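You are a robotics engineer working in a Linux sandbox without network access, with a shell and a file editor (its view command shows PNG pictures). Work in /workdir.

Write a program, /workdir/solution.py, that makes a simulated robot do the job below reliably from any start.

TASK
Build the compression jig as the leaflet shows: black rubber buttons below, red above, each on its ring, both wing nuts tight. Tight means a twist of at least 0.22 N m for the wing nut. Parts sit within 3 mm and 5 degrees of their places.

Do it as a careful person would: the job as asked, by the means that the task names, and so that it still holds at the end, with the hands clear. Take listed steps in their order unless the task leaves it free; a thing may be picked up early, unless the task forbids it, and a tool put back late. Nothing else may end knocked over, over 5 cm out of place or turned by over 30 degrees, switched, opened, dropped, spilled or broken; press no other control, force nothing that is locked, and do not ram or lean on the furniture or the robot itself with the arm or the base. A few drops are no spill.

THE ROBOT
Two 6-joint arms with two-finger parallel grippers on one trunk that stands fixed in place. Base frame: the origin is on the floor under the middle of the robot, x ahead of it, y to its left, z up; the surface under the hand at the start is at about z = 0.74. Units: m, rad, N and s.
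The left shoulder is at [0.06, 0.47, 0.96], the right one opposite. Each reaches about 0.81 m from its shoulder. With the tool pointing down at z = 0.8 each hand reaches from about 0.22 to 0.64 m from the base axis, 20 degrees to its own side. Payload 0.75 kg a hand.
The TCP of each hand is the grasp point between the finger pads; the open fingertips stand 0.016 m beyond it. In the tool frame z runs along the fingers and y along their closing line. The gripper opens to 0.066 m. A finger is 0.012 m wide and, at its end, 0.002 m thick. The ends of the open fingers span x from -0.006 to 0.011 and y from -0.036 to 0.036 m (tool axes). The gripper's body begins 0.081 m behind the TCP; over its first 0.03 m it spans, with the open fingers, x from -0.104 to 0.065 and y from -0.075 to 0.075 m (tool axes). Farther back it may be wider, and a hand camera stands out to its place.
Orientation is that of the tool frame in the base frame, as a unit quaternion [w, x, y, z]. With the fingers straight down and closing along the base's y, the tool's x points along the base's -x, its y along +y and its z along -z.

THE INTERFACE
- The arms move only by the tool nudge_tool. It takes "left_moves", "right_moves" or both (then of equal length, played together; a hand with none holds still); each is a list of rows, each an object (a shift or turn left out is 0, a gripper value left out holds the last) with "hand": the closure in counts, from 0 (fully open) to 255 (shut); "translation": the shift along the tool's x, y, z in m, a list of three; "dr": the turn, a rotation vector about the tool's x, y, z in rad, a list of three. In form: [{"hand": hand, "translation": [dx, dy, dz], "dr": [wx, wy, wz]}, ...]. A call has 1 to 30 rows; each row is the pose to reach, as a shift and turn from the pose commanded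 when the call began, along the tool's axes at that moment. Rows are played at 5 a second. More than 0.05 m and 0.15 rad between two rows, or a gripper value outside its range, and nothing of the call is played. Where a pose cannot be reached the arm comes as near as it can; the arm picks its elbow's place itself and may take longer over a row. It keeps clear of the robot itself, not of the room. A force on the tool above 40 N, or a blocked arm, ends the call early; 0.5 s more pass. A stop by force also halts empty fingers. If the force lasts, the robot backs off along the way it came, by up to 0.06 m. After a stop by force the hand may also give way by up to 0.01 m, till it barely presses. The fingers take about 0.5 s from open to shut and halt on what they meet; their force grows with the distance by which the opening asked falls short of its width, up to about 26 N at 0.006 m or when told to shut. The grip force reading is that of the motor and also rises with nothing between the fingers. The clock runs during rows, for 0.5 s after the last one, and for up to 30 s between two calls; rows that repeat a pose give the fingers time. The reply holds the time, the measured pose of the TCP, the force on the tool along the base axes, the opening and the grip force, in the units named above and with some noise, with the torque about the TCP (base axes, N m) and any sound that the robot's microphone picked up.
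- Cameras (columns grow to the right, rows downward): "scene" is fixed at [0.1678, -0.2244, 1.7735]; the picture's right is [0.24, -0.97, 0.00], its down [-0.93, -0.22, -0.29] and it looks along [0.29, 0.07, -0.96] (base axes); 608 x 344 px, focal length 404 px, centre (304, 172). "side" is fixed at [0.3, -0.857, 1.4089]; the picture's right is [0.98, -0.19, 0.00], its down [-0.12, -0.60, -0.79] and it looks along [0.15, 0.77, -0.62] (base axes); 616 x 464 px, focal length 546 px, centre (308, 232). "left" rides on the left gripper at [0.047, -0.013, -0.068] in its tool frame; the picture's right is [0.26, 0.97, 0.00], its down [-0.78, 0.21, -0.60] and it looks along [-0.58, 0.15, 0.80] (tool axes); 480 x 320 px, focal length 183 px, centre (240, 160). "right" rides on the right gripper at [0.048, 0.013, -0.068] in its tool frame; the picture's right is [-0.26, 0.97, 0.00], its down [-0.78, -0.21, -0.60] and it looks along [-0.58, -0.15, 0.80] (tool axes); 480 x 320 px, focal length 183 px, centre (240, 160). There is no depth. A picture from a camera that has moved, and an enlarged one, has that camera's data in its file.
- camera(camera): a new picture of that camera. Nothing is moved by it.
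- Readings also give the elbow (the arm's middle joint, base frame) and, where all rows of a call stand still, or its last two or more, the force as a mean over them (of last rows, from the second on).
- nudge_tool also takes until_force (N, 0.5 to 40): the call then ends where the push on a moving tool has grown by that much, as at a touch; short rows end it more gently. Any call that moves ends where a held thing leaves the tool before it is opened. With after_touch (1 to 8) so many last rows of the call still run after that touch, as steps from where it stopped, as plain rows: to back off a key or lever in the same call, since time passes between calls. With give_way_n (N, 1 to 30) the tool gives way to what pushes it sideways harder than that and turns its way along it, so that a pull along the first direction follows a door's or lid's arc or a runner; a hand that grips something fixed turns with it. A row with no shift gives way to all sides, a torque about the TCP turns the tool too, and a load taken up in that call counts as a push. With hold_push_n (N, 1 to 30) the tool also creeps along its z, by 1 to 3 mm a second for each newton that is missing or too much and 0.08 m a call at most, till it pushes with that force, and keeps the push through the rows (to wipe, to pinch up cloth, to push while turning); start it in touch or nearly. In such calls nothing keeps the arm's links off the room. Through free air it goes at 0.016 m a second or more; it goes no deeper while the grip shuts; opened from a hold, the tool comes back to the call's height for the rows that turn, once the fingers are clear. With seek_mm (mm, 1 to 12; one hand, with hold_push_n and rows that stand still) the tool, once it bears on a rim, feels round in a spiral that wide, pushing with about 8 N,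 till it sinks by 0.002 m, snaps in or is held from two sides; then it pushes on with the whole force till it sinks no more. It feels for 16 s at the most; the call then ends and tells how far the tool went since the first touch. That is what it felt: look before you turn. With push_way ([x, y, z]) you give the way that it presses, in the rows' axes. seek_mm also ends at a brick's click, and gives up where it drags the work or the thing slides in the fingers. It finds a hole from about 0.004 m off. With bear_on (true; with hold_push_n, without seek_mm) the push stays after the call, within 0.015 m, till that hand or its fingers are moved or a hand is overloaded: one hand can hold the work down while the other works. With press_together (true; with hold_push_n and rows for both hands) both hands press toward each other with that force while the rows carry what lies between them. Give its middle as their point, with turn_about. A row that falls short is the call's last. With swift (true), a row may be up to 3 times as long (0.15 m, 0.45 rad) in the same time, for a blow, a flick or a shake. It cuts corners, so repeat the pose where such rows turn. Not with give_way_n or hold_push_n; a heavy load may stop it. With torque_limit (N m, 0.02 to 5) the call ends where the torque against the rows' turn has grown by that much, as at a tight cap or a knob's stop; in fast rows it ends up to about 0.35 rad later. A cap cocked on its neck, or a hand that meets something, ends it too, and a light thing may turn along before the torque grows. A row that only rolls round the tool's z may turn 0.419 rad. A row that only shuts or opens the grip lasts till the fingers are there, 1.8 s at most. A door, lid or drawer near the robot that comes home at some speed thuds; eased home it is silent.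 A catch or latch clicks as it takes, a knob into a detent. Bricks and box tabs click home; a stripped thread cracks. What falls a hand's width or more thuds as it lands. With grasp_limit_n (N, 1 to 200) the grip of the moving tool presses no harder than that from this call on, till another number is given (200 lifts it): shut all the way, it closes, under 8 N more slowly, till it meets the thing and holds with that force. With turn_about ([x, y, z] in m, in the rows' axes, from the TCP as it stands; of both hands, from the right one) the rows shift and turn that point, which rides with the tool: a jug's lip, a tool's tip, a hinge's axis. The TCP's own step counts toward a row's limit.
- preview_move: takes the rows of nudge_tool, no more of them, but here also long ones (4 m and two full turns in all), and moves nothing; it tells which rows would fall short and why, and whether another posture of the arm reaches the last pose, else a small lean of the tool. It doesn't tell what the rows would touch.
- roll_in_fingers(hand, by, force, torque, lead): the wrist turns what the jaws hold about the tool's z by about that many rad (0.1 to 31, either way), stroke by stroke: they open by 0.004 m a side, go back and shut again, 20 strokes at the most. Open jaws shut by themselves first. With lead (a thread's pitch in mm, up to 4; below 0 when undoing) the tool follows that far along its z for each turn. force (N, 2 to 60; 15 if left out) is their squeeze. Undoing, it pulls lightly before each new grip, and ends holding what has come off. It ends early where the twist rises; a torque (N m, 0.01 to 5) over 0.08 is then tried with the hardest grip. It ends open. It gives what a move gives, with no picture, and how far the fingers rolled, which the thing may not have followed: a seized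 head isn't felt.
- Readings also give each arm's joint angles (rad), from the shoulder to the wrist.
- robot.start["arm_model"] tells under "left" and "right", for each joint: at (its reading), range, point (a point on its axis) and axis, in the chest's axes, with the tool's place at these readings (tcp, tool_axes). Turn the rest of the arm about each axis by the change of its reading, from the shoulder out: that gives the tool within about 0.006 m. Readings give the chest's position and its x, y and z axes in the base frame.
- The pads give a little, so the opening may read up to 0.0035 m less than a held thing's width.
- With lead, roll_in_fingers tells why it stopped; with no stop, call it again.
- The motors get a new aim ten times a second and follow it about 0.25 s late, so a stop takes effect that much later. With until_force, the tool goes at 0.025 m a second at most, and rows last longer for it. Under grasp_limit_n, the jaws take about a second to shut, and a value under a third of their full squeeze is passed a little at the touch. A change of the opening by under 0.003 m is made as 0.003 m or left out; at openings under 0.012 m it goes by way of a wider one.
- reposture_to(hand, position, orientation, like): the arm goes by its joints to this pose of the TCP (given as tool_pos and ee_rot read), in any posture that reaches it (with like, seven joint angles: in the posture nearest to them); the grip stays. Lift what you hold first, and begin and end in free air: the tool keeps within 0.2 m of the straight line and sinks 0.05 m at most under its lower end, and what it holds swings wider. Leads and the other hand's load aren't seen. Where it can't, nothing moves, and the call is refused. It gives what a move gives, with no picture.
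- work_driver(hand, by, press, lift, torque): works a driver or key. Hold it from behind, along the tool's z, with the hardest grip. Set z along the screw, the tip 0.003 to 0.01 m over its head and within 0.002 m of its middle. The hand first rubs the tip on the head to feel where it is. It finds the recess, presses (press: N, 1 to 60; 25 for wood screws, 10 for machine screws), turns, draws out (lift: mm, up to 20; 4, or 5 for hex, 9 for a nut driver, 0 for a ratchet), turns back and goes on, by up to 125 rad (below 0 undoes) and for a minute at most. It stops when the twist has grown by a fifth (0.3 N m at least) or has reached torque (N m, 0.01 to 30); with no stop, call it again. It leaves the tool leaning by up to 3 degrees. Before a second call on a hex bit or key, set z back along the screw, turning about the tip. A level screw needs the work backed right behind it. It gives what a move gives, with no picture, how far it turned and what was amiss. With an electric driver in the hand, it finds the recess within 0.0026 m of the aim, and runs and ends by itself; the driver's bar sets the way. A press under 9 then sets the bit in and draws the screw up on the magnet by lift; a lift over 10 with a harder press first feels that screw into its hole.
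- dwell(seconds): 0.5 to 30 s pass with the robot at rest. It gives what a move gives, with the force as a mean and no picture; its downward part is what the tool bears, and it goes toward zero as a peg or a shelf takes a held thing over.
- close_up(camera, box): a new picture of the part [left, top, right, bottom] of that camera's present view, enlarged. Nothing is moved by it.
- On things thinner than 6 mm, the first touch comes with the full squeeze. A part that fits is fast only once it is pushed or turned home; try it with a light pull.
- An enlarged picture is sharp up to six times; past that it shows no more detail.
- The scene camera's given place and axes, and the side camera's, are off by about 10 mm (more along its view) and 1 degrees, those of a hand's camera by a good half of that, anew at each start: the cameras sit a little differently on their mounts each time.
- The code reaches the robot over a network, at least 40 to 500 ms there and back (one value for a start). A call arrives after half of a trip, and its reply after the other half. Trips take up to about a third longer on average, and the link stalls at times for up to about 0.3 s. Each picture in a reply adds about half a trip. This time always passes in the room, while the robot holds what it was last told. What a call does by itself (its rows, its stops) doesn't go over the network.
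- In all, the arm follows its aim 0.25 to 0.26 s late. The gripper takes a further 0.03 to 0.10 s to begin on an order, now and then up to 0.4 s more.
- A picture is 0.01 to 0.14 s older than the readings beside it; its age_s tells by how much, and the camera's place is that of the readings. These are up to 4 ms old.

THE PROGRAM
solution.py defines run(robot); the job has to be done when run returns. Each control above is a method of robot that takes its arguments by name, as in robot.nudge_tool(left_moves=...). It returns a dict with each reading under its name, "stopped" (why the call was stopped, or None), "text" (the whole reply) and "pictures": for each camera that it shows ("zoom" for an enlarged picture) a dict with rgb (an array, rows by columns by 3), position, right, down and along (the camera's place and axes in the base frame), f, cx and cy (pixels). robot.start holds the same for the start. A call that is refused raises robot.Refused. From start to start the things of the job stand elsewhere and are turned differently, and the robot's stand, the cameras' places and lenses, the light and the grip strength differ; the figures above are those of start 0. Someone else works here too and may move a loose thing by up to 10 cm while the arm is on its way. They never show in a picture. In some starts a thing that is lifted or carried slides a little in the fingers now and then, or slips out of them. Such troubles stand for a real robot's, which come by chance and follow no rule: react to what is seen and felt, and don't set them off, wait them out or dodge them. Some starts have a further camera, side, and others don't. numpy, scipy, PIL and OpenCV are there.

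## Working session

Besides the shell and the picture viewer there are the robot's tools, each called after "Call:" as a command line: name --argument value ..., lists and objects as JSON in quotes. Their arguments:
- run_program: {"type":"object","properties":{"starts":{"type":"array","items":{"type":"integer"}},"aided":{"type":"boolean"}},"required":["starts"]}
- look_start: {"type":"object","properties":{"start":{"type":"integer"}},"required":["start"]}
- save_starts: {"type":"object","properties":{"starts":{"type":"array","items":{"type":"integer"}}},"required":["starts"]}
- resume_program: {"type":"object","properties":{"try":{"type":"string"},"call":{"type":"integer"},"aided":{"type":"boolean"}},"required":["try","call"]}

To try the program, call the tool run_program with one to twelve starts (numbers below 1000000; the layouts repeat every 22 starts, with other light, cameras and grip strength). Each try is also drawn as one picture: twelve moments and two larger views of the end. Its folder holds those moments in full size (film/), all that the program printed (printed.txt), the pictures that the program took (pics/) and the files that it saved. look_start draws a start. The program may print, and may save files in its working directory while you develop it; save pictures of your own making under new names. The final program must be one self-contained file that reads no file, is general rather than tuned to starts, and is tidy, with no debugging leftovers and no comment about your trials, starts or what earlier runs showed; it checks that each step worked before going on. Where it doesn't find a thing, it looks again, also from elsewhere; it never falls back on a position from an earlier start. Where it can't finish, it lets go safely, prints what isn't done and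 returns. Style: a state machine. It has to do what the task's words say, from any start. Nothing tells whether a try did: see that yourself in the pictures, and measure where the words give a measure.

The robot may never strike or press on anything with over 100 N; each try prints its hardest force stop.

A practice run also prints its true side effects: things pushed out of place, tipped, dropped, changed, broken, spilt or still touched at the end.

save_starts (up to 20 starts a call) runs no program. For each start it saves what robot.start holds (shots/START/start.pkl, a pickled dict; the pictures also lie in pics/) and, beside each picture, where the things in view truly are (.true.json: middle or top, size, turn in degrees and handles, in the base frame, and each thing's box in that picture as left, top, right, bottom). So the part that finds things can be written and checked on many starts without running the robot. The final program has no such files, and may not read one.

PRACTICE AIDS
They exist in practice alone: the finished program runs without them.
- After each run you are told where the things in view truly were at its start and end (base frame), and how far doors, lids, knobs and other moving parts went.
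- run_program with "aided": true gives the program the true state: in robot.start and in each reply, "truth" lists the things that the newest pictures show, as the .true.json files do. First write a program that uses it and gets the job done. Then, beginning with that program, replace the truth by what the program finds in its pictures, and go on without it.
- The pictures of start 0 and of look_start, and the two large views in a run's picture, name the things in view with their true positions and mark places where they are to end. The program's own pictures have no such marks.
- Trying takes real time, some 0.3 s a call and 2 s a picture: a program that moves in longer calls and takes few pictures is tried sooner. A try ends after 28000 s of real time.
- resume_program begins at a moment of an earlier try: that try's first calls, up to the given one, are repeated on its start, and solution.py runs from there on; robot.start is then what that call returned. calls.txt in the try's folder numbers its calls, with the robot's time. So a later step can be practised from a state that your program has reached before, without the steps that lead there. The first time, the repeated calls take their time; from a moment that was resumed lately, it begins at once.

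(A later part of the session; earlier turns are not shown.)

```bash
cd /workdir; cat src/20_arm.py; cat src/10_geometry.py
```

```text
# ---------------------------------------------------------------- the arms

UPPER_ARM, ELBOW_BEND, FOREARM, HAND_LENGTH = 0.30585, 0.19596, 0.300, 0.19975
LEAST_BEND = 0.16
FLANGE = spin(1, PI / 2)
DOWN = np.diag([-1.0, 1.0, -1.0])
JOINT_LOW = np.array([-2.9, -1.7, 0.12, -2.9, 0.20, -2.95])
JOINT_HIGH = np.array([2.9, 1.21, 2.9, 2.9, 2.10, 2.95])
WRIST, SHORT_REACH = [3, 4, 5], [1, 3, 4, 5]
FULL_OPENING = 0.066
FINGERTIP = np.array([3.4, 0, 15.05]) * MM
NOMINAL_MOUNT = {
    "left": pose([47.6 * MM, -12.6 * MM, -68.5 * MM],
                 proper([[.2563, -.7759, -.5765], [.9666, .2059, .1526], [0, -.5963, .8027]])),
    "right": pose([47.4 * MM, 12.7 * MM, -67.4 * MM],
                  proper([[-.2563, -.7757, -.5767], [.9666, -.2056, -.1530], [0, -.5967, .8025]]))}


class Chain:
    """Kinematics of one arm; joint vectors and poses may be stacks."""

    def __init__(self, side):
        self.sign = 1 if side == "right" else -1
        self.shoulder = np.array([0.06, -0.47 * self.sign, 0.96])

    def links(self, q):
        """Elbow, wrist centre and tool pose."""
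        q, s = np.asarray(q, float), self.sign
        heading = spin(2, s * q[..., 0])
        elbow = self.shoulder + UPPER_ARM * (heading @ spin(1, q[..., 1] + ELBOW_BEND))[..., 2]
        forearm = heading @ spin(1, q[..., 1] + q[..., 2] - PI / 2)
        wrist = elbow + FOREARM * forearm[..., 0]
        R = forearm @ spin(0, s * q[..., 3]) @ spin(1, q[..., 4]) @ spin(0, s * q[..., 5]) @ FLANGE
        return elbow, wrist, pose(wrist + HAND_LENGTH * R[..., 2], R)

    def forward(self, q):
        return self.links(q)[2]

    def inverse(self, T):
        """Joints for a tool pose, elbow up; for a pose out of reach, those that come nearest."""
        s = self.sign
        w = T[..., :3, 3] - HAND_LENGTH * T[..., :3, 2] - self.shoulder
        d = norm(w, axis=-1)
        heading = np.arctan2(w[..., 1], w[..., 0])
        rise = np.arcsin(w[..., 2] / d)
        d = np.minimum(d, (UPPER_ARM + FOREARM) * np.cos(LEAST_BEND / 2 - 0.005))
        upper = np.arccos(np.clip((UPPER_ARM ** 2 + d * d - FOREARM ** 2) / (2 * UPPER_ARM * d), -1, 1))
        lower = np.arccos(np.clip((FOREARM ** 2 + d * d - UPPER_ARM ** 2) / (2 * FOREARM * d), -1, 1))
        lift, pitch = PI / 2 - rise - upper - ELBOW_BEND, lower - rise
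        M = np.swapaxes(spin(2, heading) @ spin(1, pitch), -1, -2) @ T[..., :3, :3] @ FLANGE.T
        return np.stack([s * heading, lift, pitch + PI / 2 - lift,
                         s * np.arctan2(M[..., 1, 0], -M[..., 2, 0]),
                         np.arccos(np.clip(M[..., 0, 0], -1, 1)),
                         s * np.arctan2(M[..., 0, 1], M[..., 0, 2])], -1)

    def weight_torques(self, q, payload):
        """Roughly the torque (N m) that gravity puts on each joint."""
        elbow, wrist, tool = self.links(q + np.vstack([np.zeros(6), 1e-5 * np.eye(6)]))
        hand = tool[:, 2] @ [-0.01, 0, -0.12, 1]
        energy = 9.81 * (0.85 * elbow[:, 2] + 0.44 * wrist[:, 2] + 0.72 * hand + payload * tool[:, 2, 3])
        return (energy[0] - energy[1:]) / 1e-5


class Slack:
    """Learns how far each soft joint rests from its aim: offset, sag under load and friction."""

    def __init__(self):
        self.state = np.array([[0, 0, 6], [0, 2.6, 15], [0, 3.8, 7.5], [0, 24, 3], [0, 14, 2], [0, 0, 3]]) * 1e-3
        spread = np.array([[2, 0, 3], [3, 1, 5], [3, 1, 3], [3, 20, 2], [3, 20, 2], [3, 0, 2]]) * 1e-3
        self.covariance = np.array([np.diag(s ** 2) for s in spread])

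    @staticmethod
    def terms(torques, way):
        return np.c_[np.ones(6), torques, -way]

    def lag(self, torques, way):
        return (self.state * self.terms(torques, way)).sum(1)

    def learn(self, torques, way, lag, joints, drift):
        for j, h in zip(np.flatnonzero(joints), self.terms(torques, way)[joints]):
            P = self.covariance[j] + np.diag([drift ** 2, 1e-9, 1e-8])
            gain = P @ h / (h @ P @ h + 0.002 ** 2)
            self.state[j] += gain * np.clip(lag[j] - h @ self.state[j], -0.012, 0.012)
            self.covariance[j] = P - np.outer(gain, h @ P)


class Arm:
    """One arm. Its public poses and joints are true ones: readings plus calibrated offsets."""

    def __init__(self, robot, side):
        self.robot, self.side, self.chain, self.slack = robot, side, Chain(side), Slack()
        self.offsets = np.zeros(6)
        self.mount = NOMINAL_MOUNT[side].copy()
        self.opening, self.payload = FULL_OPENING, 0.0
        self.wide = robot.camera(camera=side)["pictures"][side]
        self.take(robot.start)
        self.aim = self.read.copy()
        self.aim_known = False

    # readings

    def take(self, reply):
        """Fuses the coarse joint readings with the finer reading of the tool's place."""
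        self.reply = reply
        w, x, y, z = self.reading("ee_rot")
        tool = pose(self.reading("tool_pos"), Rotation.from_quat([x, y, z, w]).as_matrix())
        joints = self.reading("joint angles")[[0, 1, 3, 4, 5, 6]]
        weights = np.array([5, 5, 5, 1, 1, 1])
        miss, J = jacobian(lambda q: difference(self.chain.forward(q), tool) * weights, joints)
        self.read = joints - np.linalg.solve(J.T @ J + np.eye(6), J.T @ miss)

    def reading(self, name):
        return np.array(self.reply[f"{self.side}_{name}"], float)

    @property
    def q(self):
        return self.read + self.offsets

    @property
    def tool(self):
        return self.chain.forward(self.q)

    @property
    def width(self):
        return float(self.reading("grip_width"))

    def reaches(self, q, margin=0.0):
        read = q - self.offsets
        stretched = q[..., 2] < ELBOW_BEND + LEAST_BEND + margin
        return ((read > JOINT_LOW) & (read < JOINT_HIGH)).all(-1) & ~stretched

    # motion

    def play(self, aims, opening=None, **options):
        """Sends joint aims as rows; returns why the robot stopped early, if it did."""
        if opening is not None:
            self.opening = float(np.clip(opening, 0, FULL_OPENING))
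        counts = int(round(255 * (1 - self.opening / FULL_OPENING)))
        for first in range(0, len(aims), 30):
            batch = np.array(aims[first:first + 30])
            steps = inv(self.chain.forward(self.aim)) @ self.chain.forward(batch)
            rows = [{"translation": S[:3, 3].tolist(), "dr": rot_log(S[:3, :3]).tolist(), "hand": counts}
                    for S in steps]
            self.take(self.robot.nudge_tool(**{f"{self.side}_moves": rows}, **options))
            self.aim = batch[-1]
            if self.reply["stopped"]:
                self.aim, self.aim_known = self.read.copy(), False
                return self.reply["stopped"]
        return None

    def aim_for(self, read, way=np.zeros(6)):
        """The aim under which the joints come to these readings when they move that way."""
        return read - self.slack.lag(self.chain.weight_torques(read, self.payload), way)

    def spaced(self, waypoints, pace, turn):
        """Joint rows from here through the waypoints, eased at both ends."""
        knots = np.vstack([self.q, waypoints])
        dense = np.vstack([np.linspace(a, b, 8, endpoint=False) for a, b in zip(knots, knots[1:])] + [knots[-1]])
        tools = self.chain.forward(dense)
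        shifts = norm(np.diff(tools[:, :3, 3], axis=0), axis=1)
        turns = norm(rot_log(np.swapaxes(tools[:-1, :3, :3], 1, 2) @ tools[1:, :3, :3]), axis=1)
        length = np.r_[0, np.cumsum(np.maximum(shifts / pace, turns / turn) + 1e-9)]
        count = int(length[-1] + 0.6) + 1
        steps = np.ones(count)
        steps[-1] = 0.4
        marks = np.cumsum(steps) / steps.sum() * length[-1]
        return np.array([np.interp(marks, length, dense[:, j]) for j in range(6)]).T

    def follow(self, waypoints, pace=0.03, turn=0.11, opening=None, free=True, relax=True, **options):
        """Moves through joint waypoints, leading each joint by its sag and friction."""
        start = self.read
        path = self.spaced(waypoints, pace, turn) - self.offsets
        way, aims = np.zeros(6), []
        for before, after in zip(np.vstack([start, path]), path):
            way = np.where(abs(after - before) > 1e-4, np.sign(after - before), way)
            if not aims:
                aims.append(self.aim_for(before, 0.7 * way))
            aims.append(self.aim_for(after, way))
        push = aims[-1]
        aims.append(push)
        if relax:
            aims.append(self.aim_for(path[-1]))
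        known = self.aim_known
        if turn > 0.12:
            options["swift"] = True
        stopped = self.play(self.bridged(aims, turn + 0.03), opening, **options)
        blocked = (self.tool - self.chain.forward(path[-1] + self.offsets))[2, 3] > 5 * MM and self.tool[2, 3] < 0.84
        if free and not stopped and not blocked:
            last = path[-1] - np.vstack([start, path])[max(len(path) - 3, 0)]
            moved = (last * way > 0.002) & ((self.read - start) * way > 0.001) | (last * way > 0.01)
            if known:
                drift = 0.0004 + 0.002 * min(norm(self.read - start), 1)
                self.slack.learn(self.chain.weight_torques(path[-1], self.payload), way, self.read - push, moved, drift)
            else:
                self.aim = self.aim + (self.read - path[-1]) * moved
        return stopped

    def bridged(self, aims, turn):
        """The aims, with rows added wherever a step would be too long for the robot."""
        rows, before = [], self.aim
        for aim in aims:
            step = difference(self.chain.forward(aim), self.chain.forward(before))
            count = int(max(norm(step[:3]) / 0.046, norm(step[3:]) / turn)) + 1
            rows += list(np.linspace(before, aim, count + 1)[1:])
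            before = aim
        return rows

    def line(self, goal, start=None):
        """Joint waypoints for a straight move of the tool."""
        start = self.tool if start is None else start
        step = difference(goal, start)
        count = int(max(norm(step[:3]) / 0.02, norm(step[3:]) / 0.2)) + 1
        return self.chain.inverse(np.array([twisted(start, step * k / count) for k in range(1, count + 1)]))

    def move(self, goal, **options):
        path = self.line(goal)
        if norm(difference(self.chain.forward(self.limited(path[-1])), goal)[:3]) > 12 * MM:
            raise Setback(f"the {self.side} arm cannot reach its goal")
        self.go(self.limited(path), **options)

    def limited(self, q):
        """The joints q, unwound to the side where the arm is now and kept within their ranges."""
        path = np.unwrap(np.vstack([self.q, q]), axis=0)[1:].reshape(np.shape(q))
        return np.clip(path - self.offsets, JOINT_LOW - 0.08, JOINT_HIGH + 0.08 * (np.arange(6) != 1)) + self.offsets

    def go(self, waypoints, **options):
        """Like follow, for moves that nothing should stop."""
        stopped = self.follow(waypoints, **options)
        if stopped:
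            raise Setback(f"the {self.side} arm was stopped: {stopped}")

    def travel(self, goal, relief, cloud, margin, **options):
        """Goes along a line in joint space, raised so that a cloud of points on the hand clears the relief."""
        if not self.aim_known:
            self.repose(self.q)
        end = self.chain.inverse(goal)
        line = np.linspace(self.q, end, int(abs(end - self.q).max() / 0.03) + 3)
        tools = self.chain.forward(line)
        points = carry(tools, cloud)
        clear = relief.clearance(points, coarse=True)
        near_ends = [max(clear[k], 4 * MM) + norm(points - points[k], axis=-1).max(1) / 3 for k in (0, -1)]
        lift = np.maximum(np.minimum(margin, np.minimum(*near_ends)) - clear, 0)
        way = np.r_[0, np.cumsum(norm(np.diff(points, axis=0), axis=-1).max(1))]
        lift = (lift - np.maximum(abs(way - way[:, None]) - 25 * MM, 0)).max(1)
        lift = np.minimum(np.maximum.accumulate(lift), np.maximum.accumulate(lift[::-1])[::-1])
        raised = line + wrap(self.chain.inverse(shifted(tools, lift[:, None] * UP)) - line)
        self.go(self.limited(np.vstack([raised, end])), **options)

    def repose(self, q):
        """Goes to the joints q by the robot's own move, after which the aim is known exactly."""
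        aim = self.aim_for(q - self.offsets)
        T = self.chain.forward(aim)
        x, y, z, w = Rotation.from_matrix(T[:3, :3]).as_quat().tolist()
        self.take(self.robot.reposture_to(hand=self.side, position=T[:3, 3].tolist(), orientation=[w, x, y, z],
                                          like=np.insert(aim, 2, 0).tolist()))
        self.aim, self.aim_known = aim, not self.reply["stopped"]

    def miss(self, goal, point, q=None):
        """How far a point of the tool is from where the goal puts it, and the turn that is left."""
        tool = self.chain.forward(self.q if q is None else q)
        return difference(tool @ pose(point), goal @ pose(point))

    def nudge(self, goal, point, joints, **options):
        """A small move with few joints: the sticky ones stay, at the price of a little lean."""
        weights = np.array([1, 1, 0.3, 0.004, 0.004, 0.07])
        q, chosen = self.q.copy(), np.eye(6)[joints]
        for _ in range(2):
            miss, J = jacobian(lambda x: self.miss(goal, point, q + x @ chosen) * weights, np.zeros(len(joints)))
            q -= np.linalg.solve(J.T @ J + 1e-7 * np.eye(len(joints)), J.T @ miss) @ chosen
        self.go([self.limited(q)], **options)

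    def settle(self, goal, point=FINGERTIP, within=0.5 * MM, height=1.5 * MM, tries=6, **options):
        """Brings a point of the tool to where the goal puts it; the wrist does the last bit."""
        for _ in range(tries):
            miss = self.miss(goal, point)
            if norm(miss[:2]) > 3 * MM or norm(miss[3:5]) > 1.5 * DEG:
                self.move(goal, **options)
            elif abs(miss[2]) > height:
                self.nudge(goal, point, SHORT_REACH, **options)
            elif norm(miss[:2]) > within or abs(miss[5]) > within / 0.1:
                self.nudge(shifted(goal, UP * miss[2]), point, WRIST, **options)
            else:
                break

    def grip(self, opening, rows=3, **options):
        self.play([self.aim] * rows, opening, **options)
        return self.width

    def shut(self, force):
        """Shuts the fingers with this force, and returns their opening once they have come to rest."""
        width = self.grip(0, 1, grasp_limit_n=force)
        for _ in range(4):
            if width - self.grip(0, 1) < 0.4 * MM:
                break
            width = self.width
        return self.width

    # pictures

    def look(self, point, radius, tool=None):
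        """A picture from the hand camera, enlarged round a ball, in the frame where the tool has this pose."""
        tool = self.tool if tool is None else tool
        box = zoom_box(self.wide, carry(inv(tool @ self.mount), point), radius)
        picture = self.robot.close_up(camera=self.side, box=box)["pictures"]["zoom"]
        return View(picture, tool @ self.mount, [(finger_shapes(self.width)[1], tool)])
"""Builds the compression jig with two arms; see Builder for the state machine."""
import cv2
import numpy as np
from scipy.optimize import least_squares
from scipy.spatial import ConvexHull
from scipy.spatial.transform import Rotation

PI = np.pi
MM = 0.001
DEG = PI / 180
UP = np.array([0.0, 0.0, 1.0])
inv = np.linalg.inv
norm = np.linalg.norm


class Setback(Exception):
    """A step did not work out; the state machine recovers and looks again."""


# ---------------------------------------------------------------- geometry

def spin(axis, angle):
    """Rotations about the x, y or z axis (0, 1, 2); angle may be an array."""
    angle = np.asarray(angle, float)
    i, j = (axis + 1) % 3, (axis + 2) % 3
    R = np.zeros(angle.shape + (3, 3))
    R[..., axis, axis] = 1
    R[..., i, i] = R[..., j, j] = np.cos(angle)
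    R[..., j, i] = np.sin(angle)
    R[..., i, j] = -np.sin(angle)
    return R


def rot_exp(vector):
    return Rotation.from_rotvec(vector).as_matrix()


def rot_log(R):
    return Rotation.from_matrix(R).as_rotvec()


def pose(place=(0, 0, 0), R=np.eye(3)):
    """Homogeneous poses; place and R may be stacks."""
    place, R = np.asarray(place, float), np.asarray(R, float)
    T = np.zeros(np.broadcast_shapes(place.shape[:-1], R.shape[:-2]) + (4, 4))
    T[..., :3, :3] = R
    T[..., :3, 3] = place
    T[..., 3, 3] = 1
    return T


def carry(T, points):
    """The points of a frame T, seen from the frame that T is given in."""
    return np.asarray(points, float) @ np.swapaxes(T[..., :3, :3], -1, -2) + (
        T[:3, 3] if T.ndim == 2 else T[..., None, :3, 3])


def shifted(T, shift):
    moved = T.copy()
    moved[..., :3, 3] += shift
    return moved


def twisted(T, step):
    """T shifted by step[:3] and turned by step[3:] about its own origin."""
    return pose(T[:3, 3] + step[:3], rot_exp(step[3:]) @ T[:3, :3])


def difference(A, B):
    """The step that twisted() needs to make A out of B."""
    return np.r_[A[:3, 3] - B[:3, 3], rot_log(A[:3, :3] @ B[:3, :3].T)]


def unit(v):
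    return v / (norm(v, axis=-1, keepdims=True) + 1e-12)


def wrap(angle, period=2 * PI):
    return (angle + period / 2) % period - period / 2


def yaw_of(T):
    return np.arctan2(T[..., 1, 0], T[..., 0, 0])


def lean_of(T):
    """The angle between the z axis of T and the vertical, either way up."""
    return np.arccos(np.minimum(abs(T[..., 2, 2]), 1))


def levelled(T):
    """T turned the shortest way to where its z axis is vertical."""
    axis = T[:3, 2] * np.sign(T[2, 2] + 1e-9)
    return twisted(T, np.r_[0, 0, 0, unit(np.cross(axis, UP)) * lean_of(T)])


def proper(R):
    U, _, V = np.linalg.svd(R)
    return U @ V


def jacobian(function, x, step=1e-6):
    value = function(x)
    return value, np.array([(function(x + e * step) - value) / step for e in np.eye(len(x))]).T
```

```bash
cd /workdir; cat src/70_sight.py; cat dev/mk.sh; ls dev; cat dev/sub.py dev/lib.py
```

```text
# ---------------------------------------------------------------- seeing with the hands

def viewpoints(arm, target, relief, room):
    """Tool poses from which the hand camera looks at a point with room to spare, the easiest first."""
    turns = np.array([R @ spin(1, lean * DEG) @ spin(0, roll * DEG) @ DOWN
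                      for R in headings(20) for lean in (-45, -30, -15, 0, 15, 30) for roll in (-18, 0, 18)])
    ways = turns @ arm.mount[:3, :3] @ unit(np.array([0, -0.25, 1]))
    tools = np.vstack([pose(target - distance * ways - turns @ arm.mount[:3, 3], turns)[ways[:, 2] < -0.6]
                       for distance in (0.2, 0.235, 0.28)])
    q = arm.chain.inverse(tools)
    hand = np.vstack([finger_points(FULL_OPENING), body_points(arm.side)])
    good = (arm.reaches(q, 0.15) & (abs(q[:, 3]) < 1.1) & (abs(q[:, 5]) < 2.2)
            & (relief.clearance(carry(tools, hand), coarse=True) > room))
    eyes = carry(tools[good], arm.mount[None, :3, 3])[:, 0] - target
    cost = norm(eyes, axis=1) / 0.1 - 2 * unit(eyes)[:, 2] + 0.3 * abs(q[good] - arm.q)[:, 3:].sum(1)
    return tools[good][cost.argsort()]


def best_fit(view, shape, guesses, reach, spread, others=(), anchor=None, reaches=(8, 5, 3, 2), tries=3, level=False):
    """Fits a shape right at the first guess, and unless that is good, at the likeliest poses round all guesses."""
    sights = [(view, shape, others)]
    near = Fit(sights, guesses[0], spread, anchor, (4, 3, 2, 2))
    if near.trust > 0.86:
        return near
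    starts = guesses[:1] + [T for _, T in view.search(shape, guesses, reach, others, level)[:tries]]
    far = max((Fit(sights, T, spread, anchor, reaches) for T in starts), key=lambda fit: fit.evidence)
    return far if far.evidence > near.evidence + 0.04 * near.count else near


def fit_mount(arm):
    """Finds where the hand camera sits, from where it sees the fingers at three openings."""
    sights, tip = [], pose(FINGERTIP)
    for opening in (36 * MM, 50 * MM, FULL_OPENING):
        lines = finger_shapes(arm.grip(opening, rows=2))[0].lines
        picture = arm.robot.close_up(camera=arm.side, box=[135, 75, 360, 225])["pictures"]["zoom"]
        sights.append((View(picture, NOMINAL_MOUNT[arm.side]),
                       Shape([], lines=[(a - FINGERTIP, b - FINGERTIP) for a, b in lines]), ()))
    view, shape, _ = sights[1]
    guesses = [shifted(tip, view.camera[:3, 2] * depth * MM) for depth in range(-12, 13, 3)]
    fits = [Fit(sights, T, [0.01] * 3 + [0.012] * 3, tip, reaches=(10, 6, 4, 3, 2, 2))
            for _, T in view.search(shape, guesses, 18 * MM, level=False, shrink=2)[:3]]
    fit = max(fits, key=lambda fit: fit.trust)
    if fit.trust > 0.7:
        arm.mount = tip @ inv(fit.pose) @ NOMINAL_MOUNT[arm.side]
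    return fit.trust > 0.7


class Calibration:
    """Finds the offsets of the arms' joints, and the true place of the base, from views of the base."""

    JOINT_SPREAD = [0.02, 0.02, 0.02, 0.05, 0.05, 0.05]
    MOUNT_SPREAD = [0.5 * MM] * 3 + [0.5 * DEG] * 3
    PLAY = np.diag([0.5 * MM] * 3 + [0.2 * DEG] * 3)

    def __init__(self, arms, base):
        self.arms, self.base, self.surveyed = arms, base, state_of(base)
        self.mounts, self.sightings = {}, []
        self.spread = np.r_[15 * MM, 15 * MM, 2 * DEG, (self.JOINT_SPREAD + self.MOUNT_SPREAD) * len(arms)]
        self.solution = np.zeros(len(self.spread))

    def readings(self, arm):
        return [read for seer, read, *_ in self.sightings if seer is arm]

    def next_view(self, arm, relief, tried):
        """The easiest view at first, and then the one whose joints are least like those tried before."""
        tools = viewpoints(arm, carry(self.base, UP * 15 * MM), relief, (35 if self.readings(arm) else 50) * MM)[:250]
        if not len(tools):
            raise Setback(f"the {arm.side} hand cannot get a view of the base")
        if not tried:
            return tools[0]
        apart = norm((arm.chain.inverse(tools)[:, None] - tried) * [1, 2, 1.5, 1.3, 1.5, 0.6], axis=-1).min(1)
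        return tools[apart.argmax()]

    def add_view(self, arm):
        known = len(self.readings(arm))
        view = arm.look(carry(self.base, UP * 15 * MM), 0.11 if known else 0.15)
        guesses = [twisted(self.base, np.r_[view.camera[:3, 2] * depth * MM, 0, 0, yaw * DEG])
                   for depth in (-14, 0, 14) for yaw in range(-9, 10, 3)]
        fit = best_fit(view, SHAPES["base"], guesses, 0.03 if known else 0.06, [0.02] * 3 + [0.1] * 3,
                       reaches=(14, 10, 6, 4, 3, 2, 2))
        if fit.trust > 0.65:
            self.mounts.setdefault(arm, arm.mount)
            weights = inv(np.linalg.cholesky(4 * inv(fit.information) + self.PLAY ** 2))
            self.sightings.append((arm, arm.read, inv(view.camera) @ fit.pose, weights))
            self.solution = least_squares(self.misses, self.solution, loss="soft_l1", f_scale=2).x
            self.base, settings = self.unpack(self.solution)
            for seer, (offsets, mount) in settings.items():
                seer.offsets, seer.mount = offsets, mount

    def unpack(self, solution):
        values, settings = solution * self.spread, {}
        for arm, own in zip(self.arms, values[3:].reshape(-1, 12)):
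            if arm in self.mounts:
                settings[arm] = own[:6], twisted(pose(FINGERTIP), own[6:]) @ pose(-FINGERTIP) @ self.mounts[arm]
        return base_at(self.surveyed + values[:3]), settings

    def misses(self, solution):
        base, settings = self.unpack(solution)
        return np.concatenate([solution] + [
            weights @ difference(arm.chain.forward(read + settings[arm][0]) @ settings[arm][1] @ T, base)
            for arm, read, T, weights in self.sightings])


class Load:
    """A part in a hand; held is its pose in the tool's frame."""

    def __init__(self, arm, grip, thing):
        self.arm, self.grip, self.kind, self.shape = arm, grip, thing.kind, thing.shape
        self.held = grip.settled(inv(arm.tool) @ thing.pose)

    @property
    def pose(self):
        return self.arm.tool @ self.held

    @property
    def foot(self):
        """The middle of the part's underside, in the tool's frame."""
        heights = self.shape.corners[:, 2]
        return carry(self.held, UP * (heights.min() if self.pose[2, 2] > 0 else heights.max()))

    def points(self):
        low, high = self.shape.corners.min(0), self.shape.corners.max(0)
        grid = np.meshgrid(np.linspace(low[0], high[0], 15), np.linspace(low[1], high[1], 5), [low[2], high[2]])
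        return carry(self.held, np.stack(grid, -1).reshape(-1, 3) if self.kind == "plate" else self.shape.corners)

    def is_held(self):
        return -5.5 * MM < self.arm.width - self.grip.width < 3.5 * MM

    def sight(self, nearby=None):
        """Sees how the part lies between the fingers, where it may have slid or swung."""
        if not self.is_held():
            raise Setback(f"the {self.kind} is not in the fingers as it should be")
        view = self.arm.look(self.held[:3, 3], self.shape.radius + 7 * MM, pose())
        swings = (0, -4, 4, -9, 9) if self.kind == "plate" else (0, -12, 12, -25, 25)
        guesses = [twisted(self.held, np.r_[0, 0, 0, 0, swing * DEG, 0]) for swing in swings]
        if self.kind == "nut":
            guesses = [T @ pose(R=R) for T in guesses for R in spin(2, np.array([0, -15, 15]) * DEG)]
        spread = [3 * MM, 0.5 * MM, 2 * MM] + ([0.2] * 3 if self.kind == "nut" else [0.06, 0.3, 0.06])
        others = [(nearby.shape, inv(self.arm.tool) @ nearby.pose)] if nearby else []
        fit = best_fit(view, self.shape, guesses, 6 * MM, spread, others, self.held, (12, 8, 5, 3, 2, 2), tries=5)
        if fit.trust > 0.45:
            self.held = fit.pose
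        return fit.trust > 0.45


class Seating:
    """The fine moves that bring a load to a seat of the base, as that hand has just seen it."""

    STIRS = [(1.5 * MM, 0), (2.5 * MM, 0), (3.5 * MM, 0), (2 * MM, 1.2 * DEG), (3.2 * MM, -2 * DEG), (4.5 * MM, 0)]

    def __init__(self, load, base, seat, planned):
        self.load, self.arm, self.base, self.seat, self.planned = load, load.arm, base, seat, planned
        self.offset = np.zeros(3)

    def tool(self, height):
        """The tool pose near the planned one that holds the part upright, so high over its seat."""
        part = levelled(inv(self.base) @ self.planned @ self.load.held)
        if self.seat.kind == "plate":
            part = twisted(part, np.r_[0, 0, 0, 0, 0, -wrap(yaw_of(part), PI)])
        return self.base @ pose(self.seat.place + self.offset + UP * height, part[:3, :3]) @ inv(self.load.held)

    def miss(self):
        """Where the part is, relative to its seat."""
        return carry(inv(self.base), self.load.pose[:3, 3]) - self.seat.place

    def overreach(self):
        """How far the fingertips stand out below the part."""
        tool = self.tool(0)
        lowest = carry(tool, finger_points(self.arm.width))[:, 2].min()
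        return max(carry(tool, self.load.foot)[2] - lowest, 0)

    def set_on_ring(self):
        arm, load = self.arm, self.load
        arm.move(self.tool(self.overreach() + 6 * MM), pace=0.01)
        load.sight(Thing("base", self.base))
        for _ in range(3):
            rest = self.overreach()
            arm.settle(self.tool(rest + 4.5 * MM), load.foot, within=1.0 * MM, height=3 * MM, tries=3)
            arm.nudge(self.tool(rest + 0.5 * MM), load.foot, SHORT_REACH, pace=0.003, free=False)
            arm.settle(self.tool(rest + 0.5 * MM), load.foot, within=0.5 * MM, height=1.5 * MM, tries=3, free=False)
            load.sight(Thing("base", self.base))
            if norm(self.miss()[:2]) < 1.1 * MM and self.miss()[2] < rest + 2.5 * MM:
                return
        if norm(self.miss()[:2]) > 2 * MM or self.miss()[2] > rest + 4 * MM:
            raise Setback(f"the {load.kind} button does not go to its ring")

    def is_on(self, top):
        """Whether the stud is well inside the part's hole, or both studs if it is a plate."""
        if self.miss()[2] > top - 3.2 * MM:
            return False
        self.load.sight(Thing("base", self.base))
        span = STUD_X * MM if self.load.kind == "plate" else 5 * MM
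        return self.miss()[2] + span * np.sin(lean_of(inv(self.base) @ self.load.pose)) < top - 3.2 * MM

    def slip_on(self, top):
        """Bears the part lightly on the stud's top, and stirs it in widening circles till it sinks."""
        arm, load = self.arm, self.load
        heavy = load.kind == "plate"
        for _ in range(2):
            arm.move(self.tool(top + 7 * MM), pace=0.01)
            if not load.sight(Thing("base", self.base)):
                raise Setback(f"the {load.kind} is not to be seen in the fingers")
            arm.settle(self.tool(top + 5 * MM), load.foot, within=(1.0 if heavy else 0.5) * MM, height=2.5 * MM, tries=4)
            goal, foot = self.tool(top - (9 if heavy else 6) * MM), load.foot
            arm.nudge(goal, foot, SHORT_REACH, pace=0.0025, free=False)
            for radius, twist in self.STIRS:
                if self.is_on(top):
                    return
                if lean_of(goal @ load.held) > (6 if heavy else 12) * DEG:
                    break
                angles = np.arange(10) * PI / 4
                hub = pose(carry(goal, foot))
                rounds = pose(radius * spin(2, angles)[..., 0], spin(2, heavy * twist * np.sin(1.6 * angles)))
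                arm.go(arm.limited(arm.chain.inverse(np.vstack([hub @ rounds @ inv(hub) @ goal, [goal]]))),
                       pace=max(radius, 2.5 * MM), free=False)
            if self.is_on(top):
                return
        raise Setback(f"the {load.kind} does not go onto the stud")

    def slide_down(self, rest):
        arm, load = self.arm, self.load
        rest += self.overreach()
        self.offset = self.miss() * [0.5, 0.5, 0]
        for _ in range(4):
            arm.move(self.tool(rest - 1.5 * MM), pace=0.005, free=False)
            if self.miss()[2] < rest + 3 * MM and load.kind != "plate":
                return
            load.sight()
            if self.miss()[2] < rest + 3 * MM and lean_of(inv(self.base) @ load.pose) < 3 * DEG:
                return
            arm.move(self.tool(self.miss()[2] + 2 * MM), pace=0.003, free=False)
        raise Setback(f"the {load.kind} sticks on its way down")
#!/bin/bash
# mk.sh "setbacks=2,built=5" [run_dir call]
cd /workdir; echo "OPTS.update($1)" > /tmp/opts.py
if [ -n "$2" ]; then python - "$2" "$3" >> /tmp/opts.py <<'P'
import sys,base64,zlib
print("OPTS.update(call=%d,snap=%r)"%(int(sys.argv[2]),base64.b64encode(zlib.compress(open('runs/%s/snap%04d.pkl'%(sys.argv[1],int(sys.argv[2])),'rb').read())).decode()))
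P
fi
./build.sh dev/trace.py $EXTRA /tmp/opts.py; python -m pyflakes solution.py 2>/dev/null | head
a1.py
a2.py
a3.py
a4.py
a5.py
a6.py
a7.py
b1.py
b2.py
b3.py
bench0.pkl
bench1.pkl
bench10.pkl
bench11.pkl
bench12.pkl
bench15.pkl
bench16.pkl
bench18.pkl
bench19.pkl
bench2.pkl
bench3.pkl
bench33.pkl
bench4.pkl
bench46.pkl
bench6.pkl
bench7.pkl
bench8.pkl
bench9.pkl
c1.py
c2.py
e1.py
e2.py
fit0.py
kin.py
lib.py
log5.pkl
m1.py
m2.py
m3.py
m4.py
mk.sh
mock.py
plot.py
sub.py
t_held.py
t_loose.py
t_plan.py
t_survey.py
t_why.py
trace.py
v1.py
v2.py
v3.py
v4.py
v5.py
v6.py
v7.py
v8.py
x1.py
x2.py
x3.py
x4.py
x5.py
x6.py
x_common.py
x_nut.py
x_tips.py
def sub(f,a,b):
    f='/workdir/'+f; s=open(f).read(); assert s.count(a)>=1,(f,a); open(f,'w').write(s.replace(a,b,1))
def between(f,a,b,new):
    f='/workdir/'+f; s=open(f).read(); i=s.index(a); j=s.index(b,i); open(f,'w').write(s[:i]+new+s[j:])
import glob,sys,pickle
sys.path.insert(0,'/workdir/dev')
for _f in sorted(glob.glob('/workdir/src/*.py')): exec(compile(open(_f).read(),_f,'exec'))
from plot import plot,grid
np.set_printoptions(precision=2,suppress=True,linewidth=170)
def mkview(v): return View(dict(rgb=v[0],f=v[2],cx=v[3][0]+.5,cy=v[3][1]+.5),v[1])
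def draw(v,items,s=1.5,others=(),text=None,crop=None):
    im=cv2.resize(v.rgb,None,fx=s,fy=s,interpolation=cv2.INTER_CUBIC).copy()
    for (shape,T),c in zip(items,[(255,0,0),(0,200,0),(0,0,255),(255,0,255)]*9):
        for u in v.outline(shape,T,others,gap=4)[1]: cv2.circle(im,tuple(int(x) for x in (u+.5)*s),1,c,-1)
    if text: cv2.putText(im,text,(4,14),0,.5,(255,0,255),1)
    return im
import json,os
from PIL import Image
class Rec: pass
def load_views(run, pick=lambda name: True):
    out=[]; pics=[(f,json.load(open(f))) for f in sorted(glob.glob(f'/workdir/runs/{run}/pics/*_zoom.json'),key=lambda f:int(os.path.basename(f).split('_')[0]))]; k=0
    for call,name,cam,f,centre,Ts,truth,others,tool,width,base in pickle.load(open(f'/workdir/runs/{run}/views.pkl','rb')):
        j=k
        while j<len(pics) and not(abs(pics[j][1]['f']-f)<.06 and abs(pics[j][1]['cx']-.5-centre[0])<.06 and abs(pics[j][1]['cy']-.5-centre[1])<.06): j+=1
        if j==len(pics): continue
        k=j+1
        if not pick(name) or not Ts: continue
        r=Rec(); r.call,r.name,r.T,r.truth,r.tool,r.width,r.base,r.run=call,name,Ts[0],truth,tool,width,base,run; r.kind=name.split('_')[1]
        r.others=[(SHAPES[n],T) for n,T in others]
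        r.view=View(dict(rgb=np.array(Image.open(pics[j][0][:-4]+'png').convert('RGB')),f=f,cx=centre[0]+.5,cy=centre[1]+.5),cam,[(finger_shapes(width)[1],tool)])
        out.append(r)
    return out
def runs(pat): return sorted(os.path.basename(d) for d in glob.glob('/workdir/runs/'+pat) if os.path.exists(d+'/views.pkl'))
def load_snap(run,call):
    import io
    fs=[f for f in sorted(glob.glob(f'/workdir/runs/{run}/snap*.pkl')) if int(f[-8:-4])<=call]
    class U(pickle.Unpickler):
        def persistent_load(s,p): return SHAPES[p[1]] if p[0]=='shape' else GRIPS[p[1]][p[2]] if p[0]=='grip' else globals()[p[1]]
    return U(open(fs[-1],'rb')).load()
KIND=dict(brass='spacer',thick='washer',red='red',black='black',wing='nut',pressure='plate',compression='base')
def true_of(r,kind,p):
    c=[t for t in r.truth if KIND.get(t['name'].split()[0])==kind]
    return min(c,key=lambda t:norm(p-t['centre'])) if c else None
```

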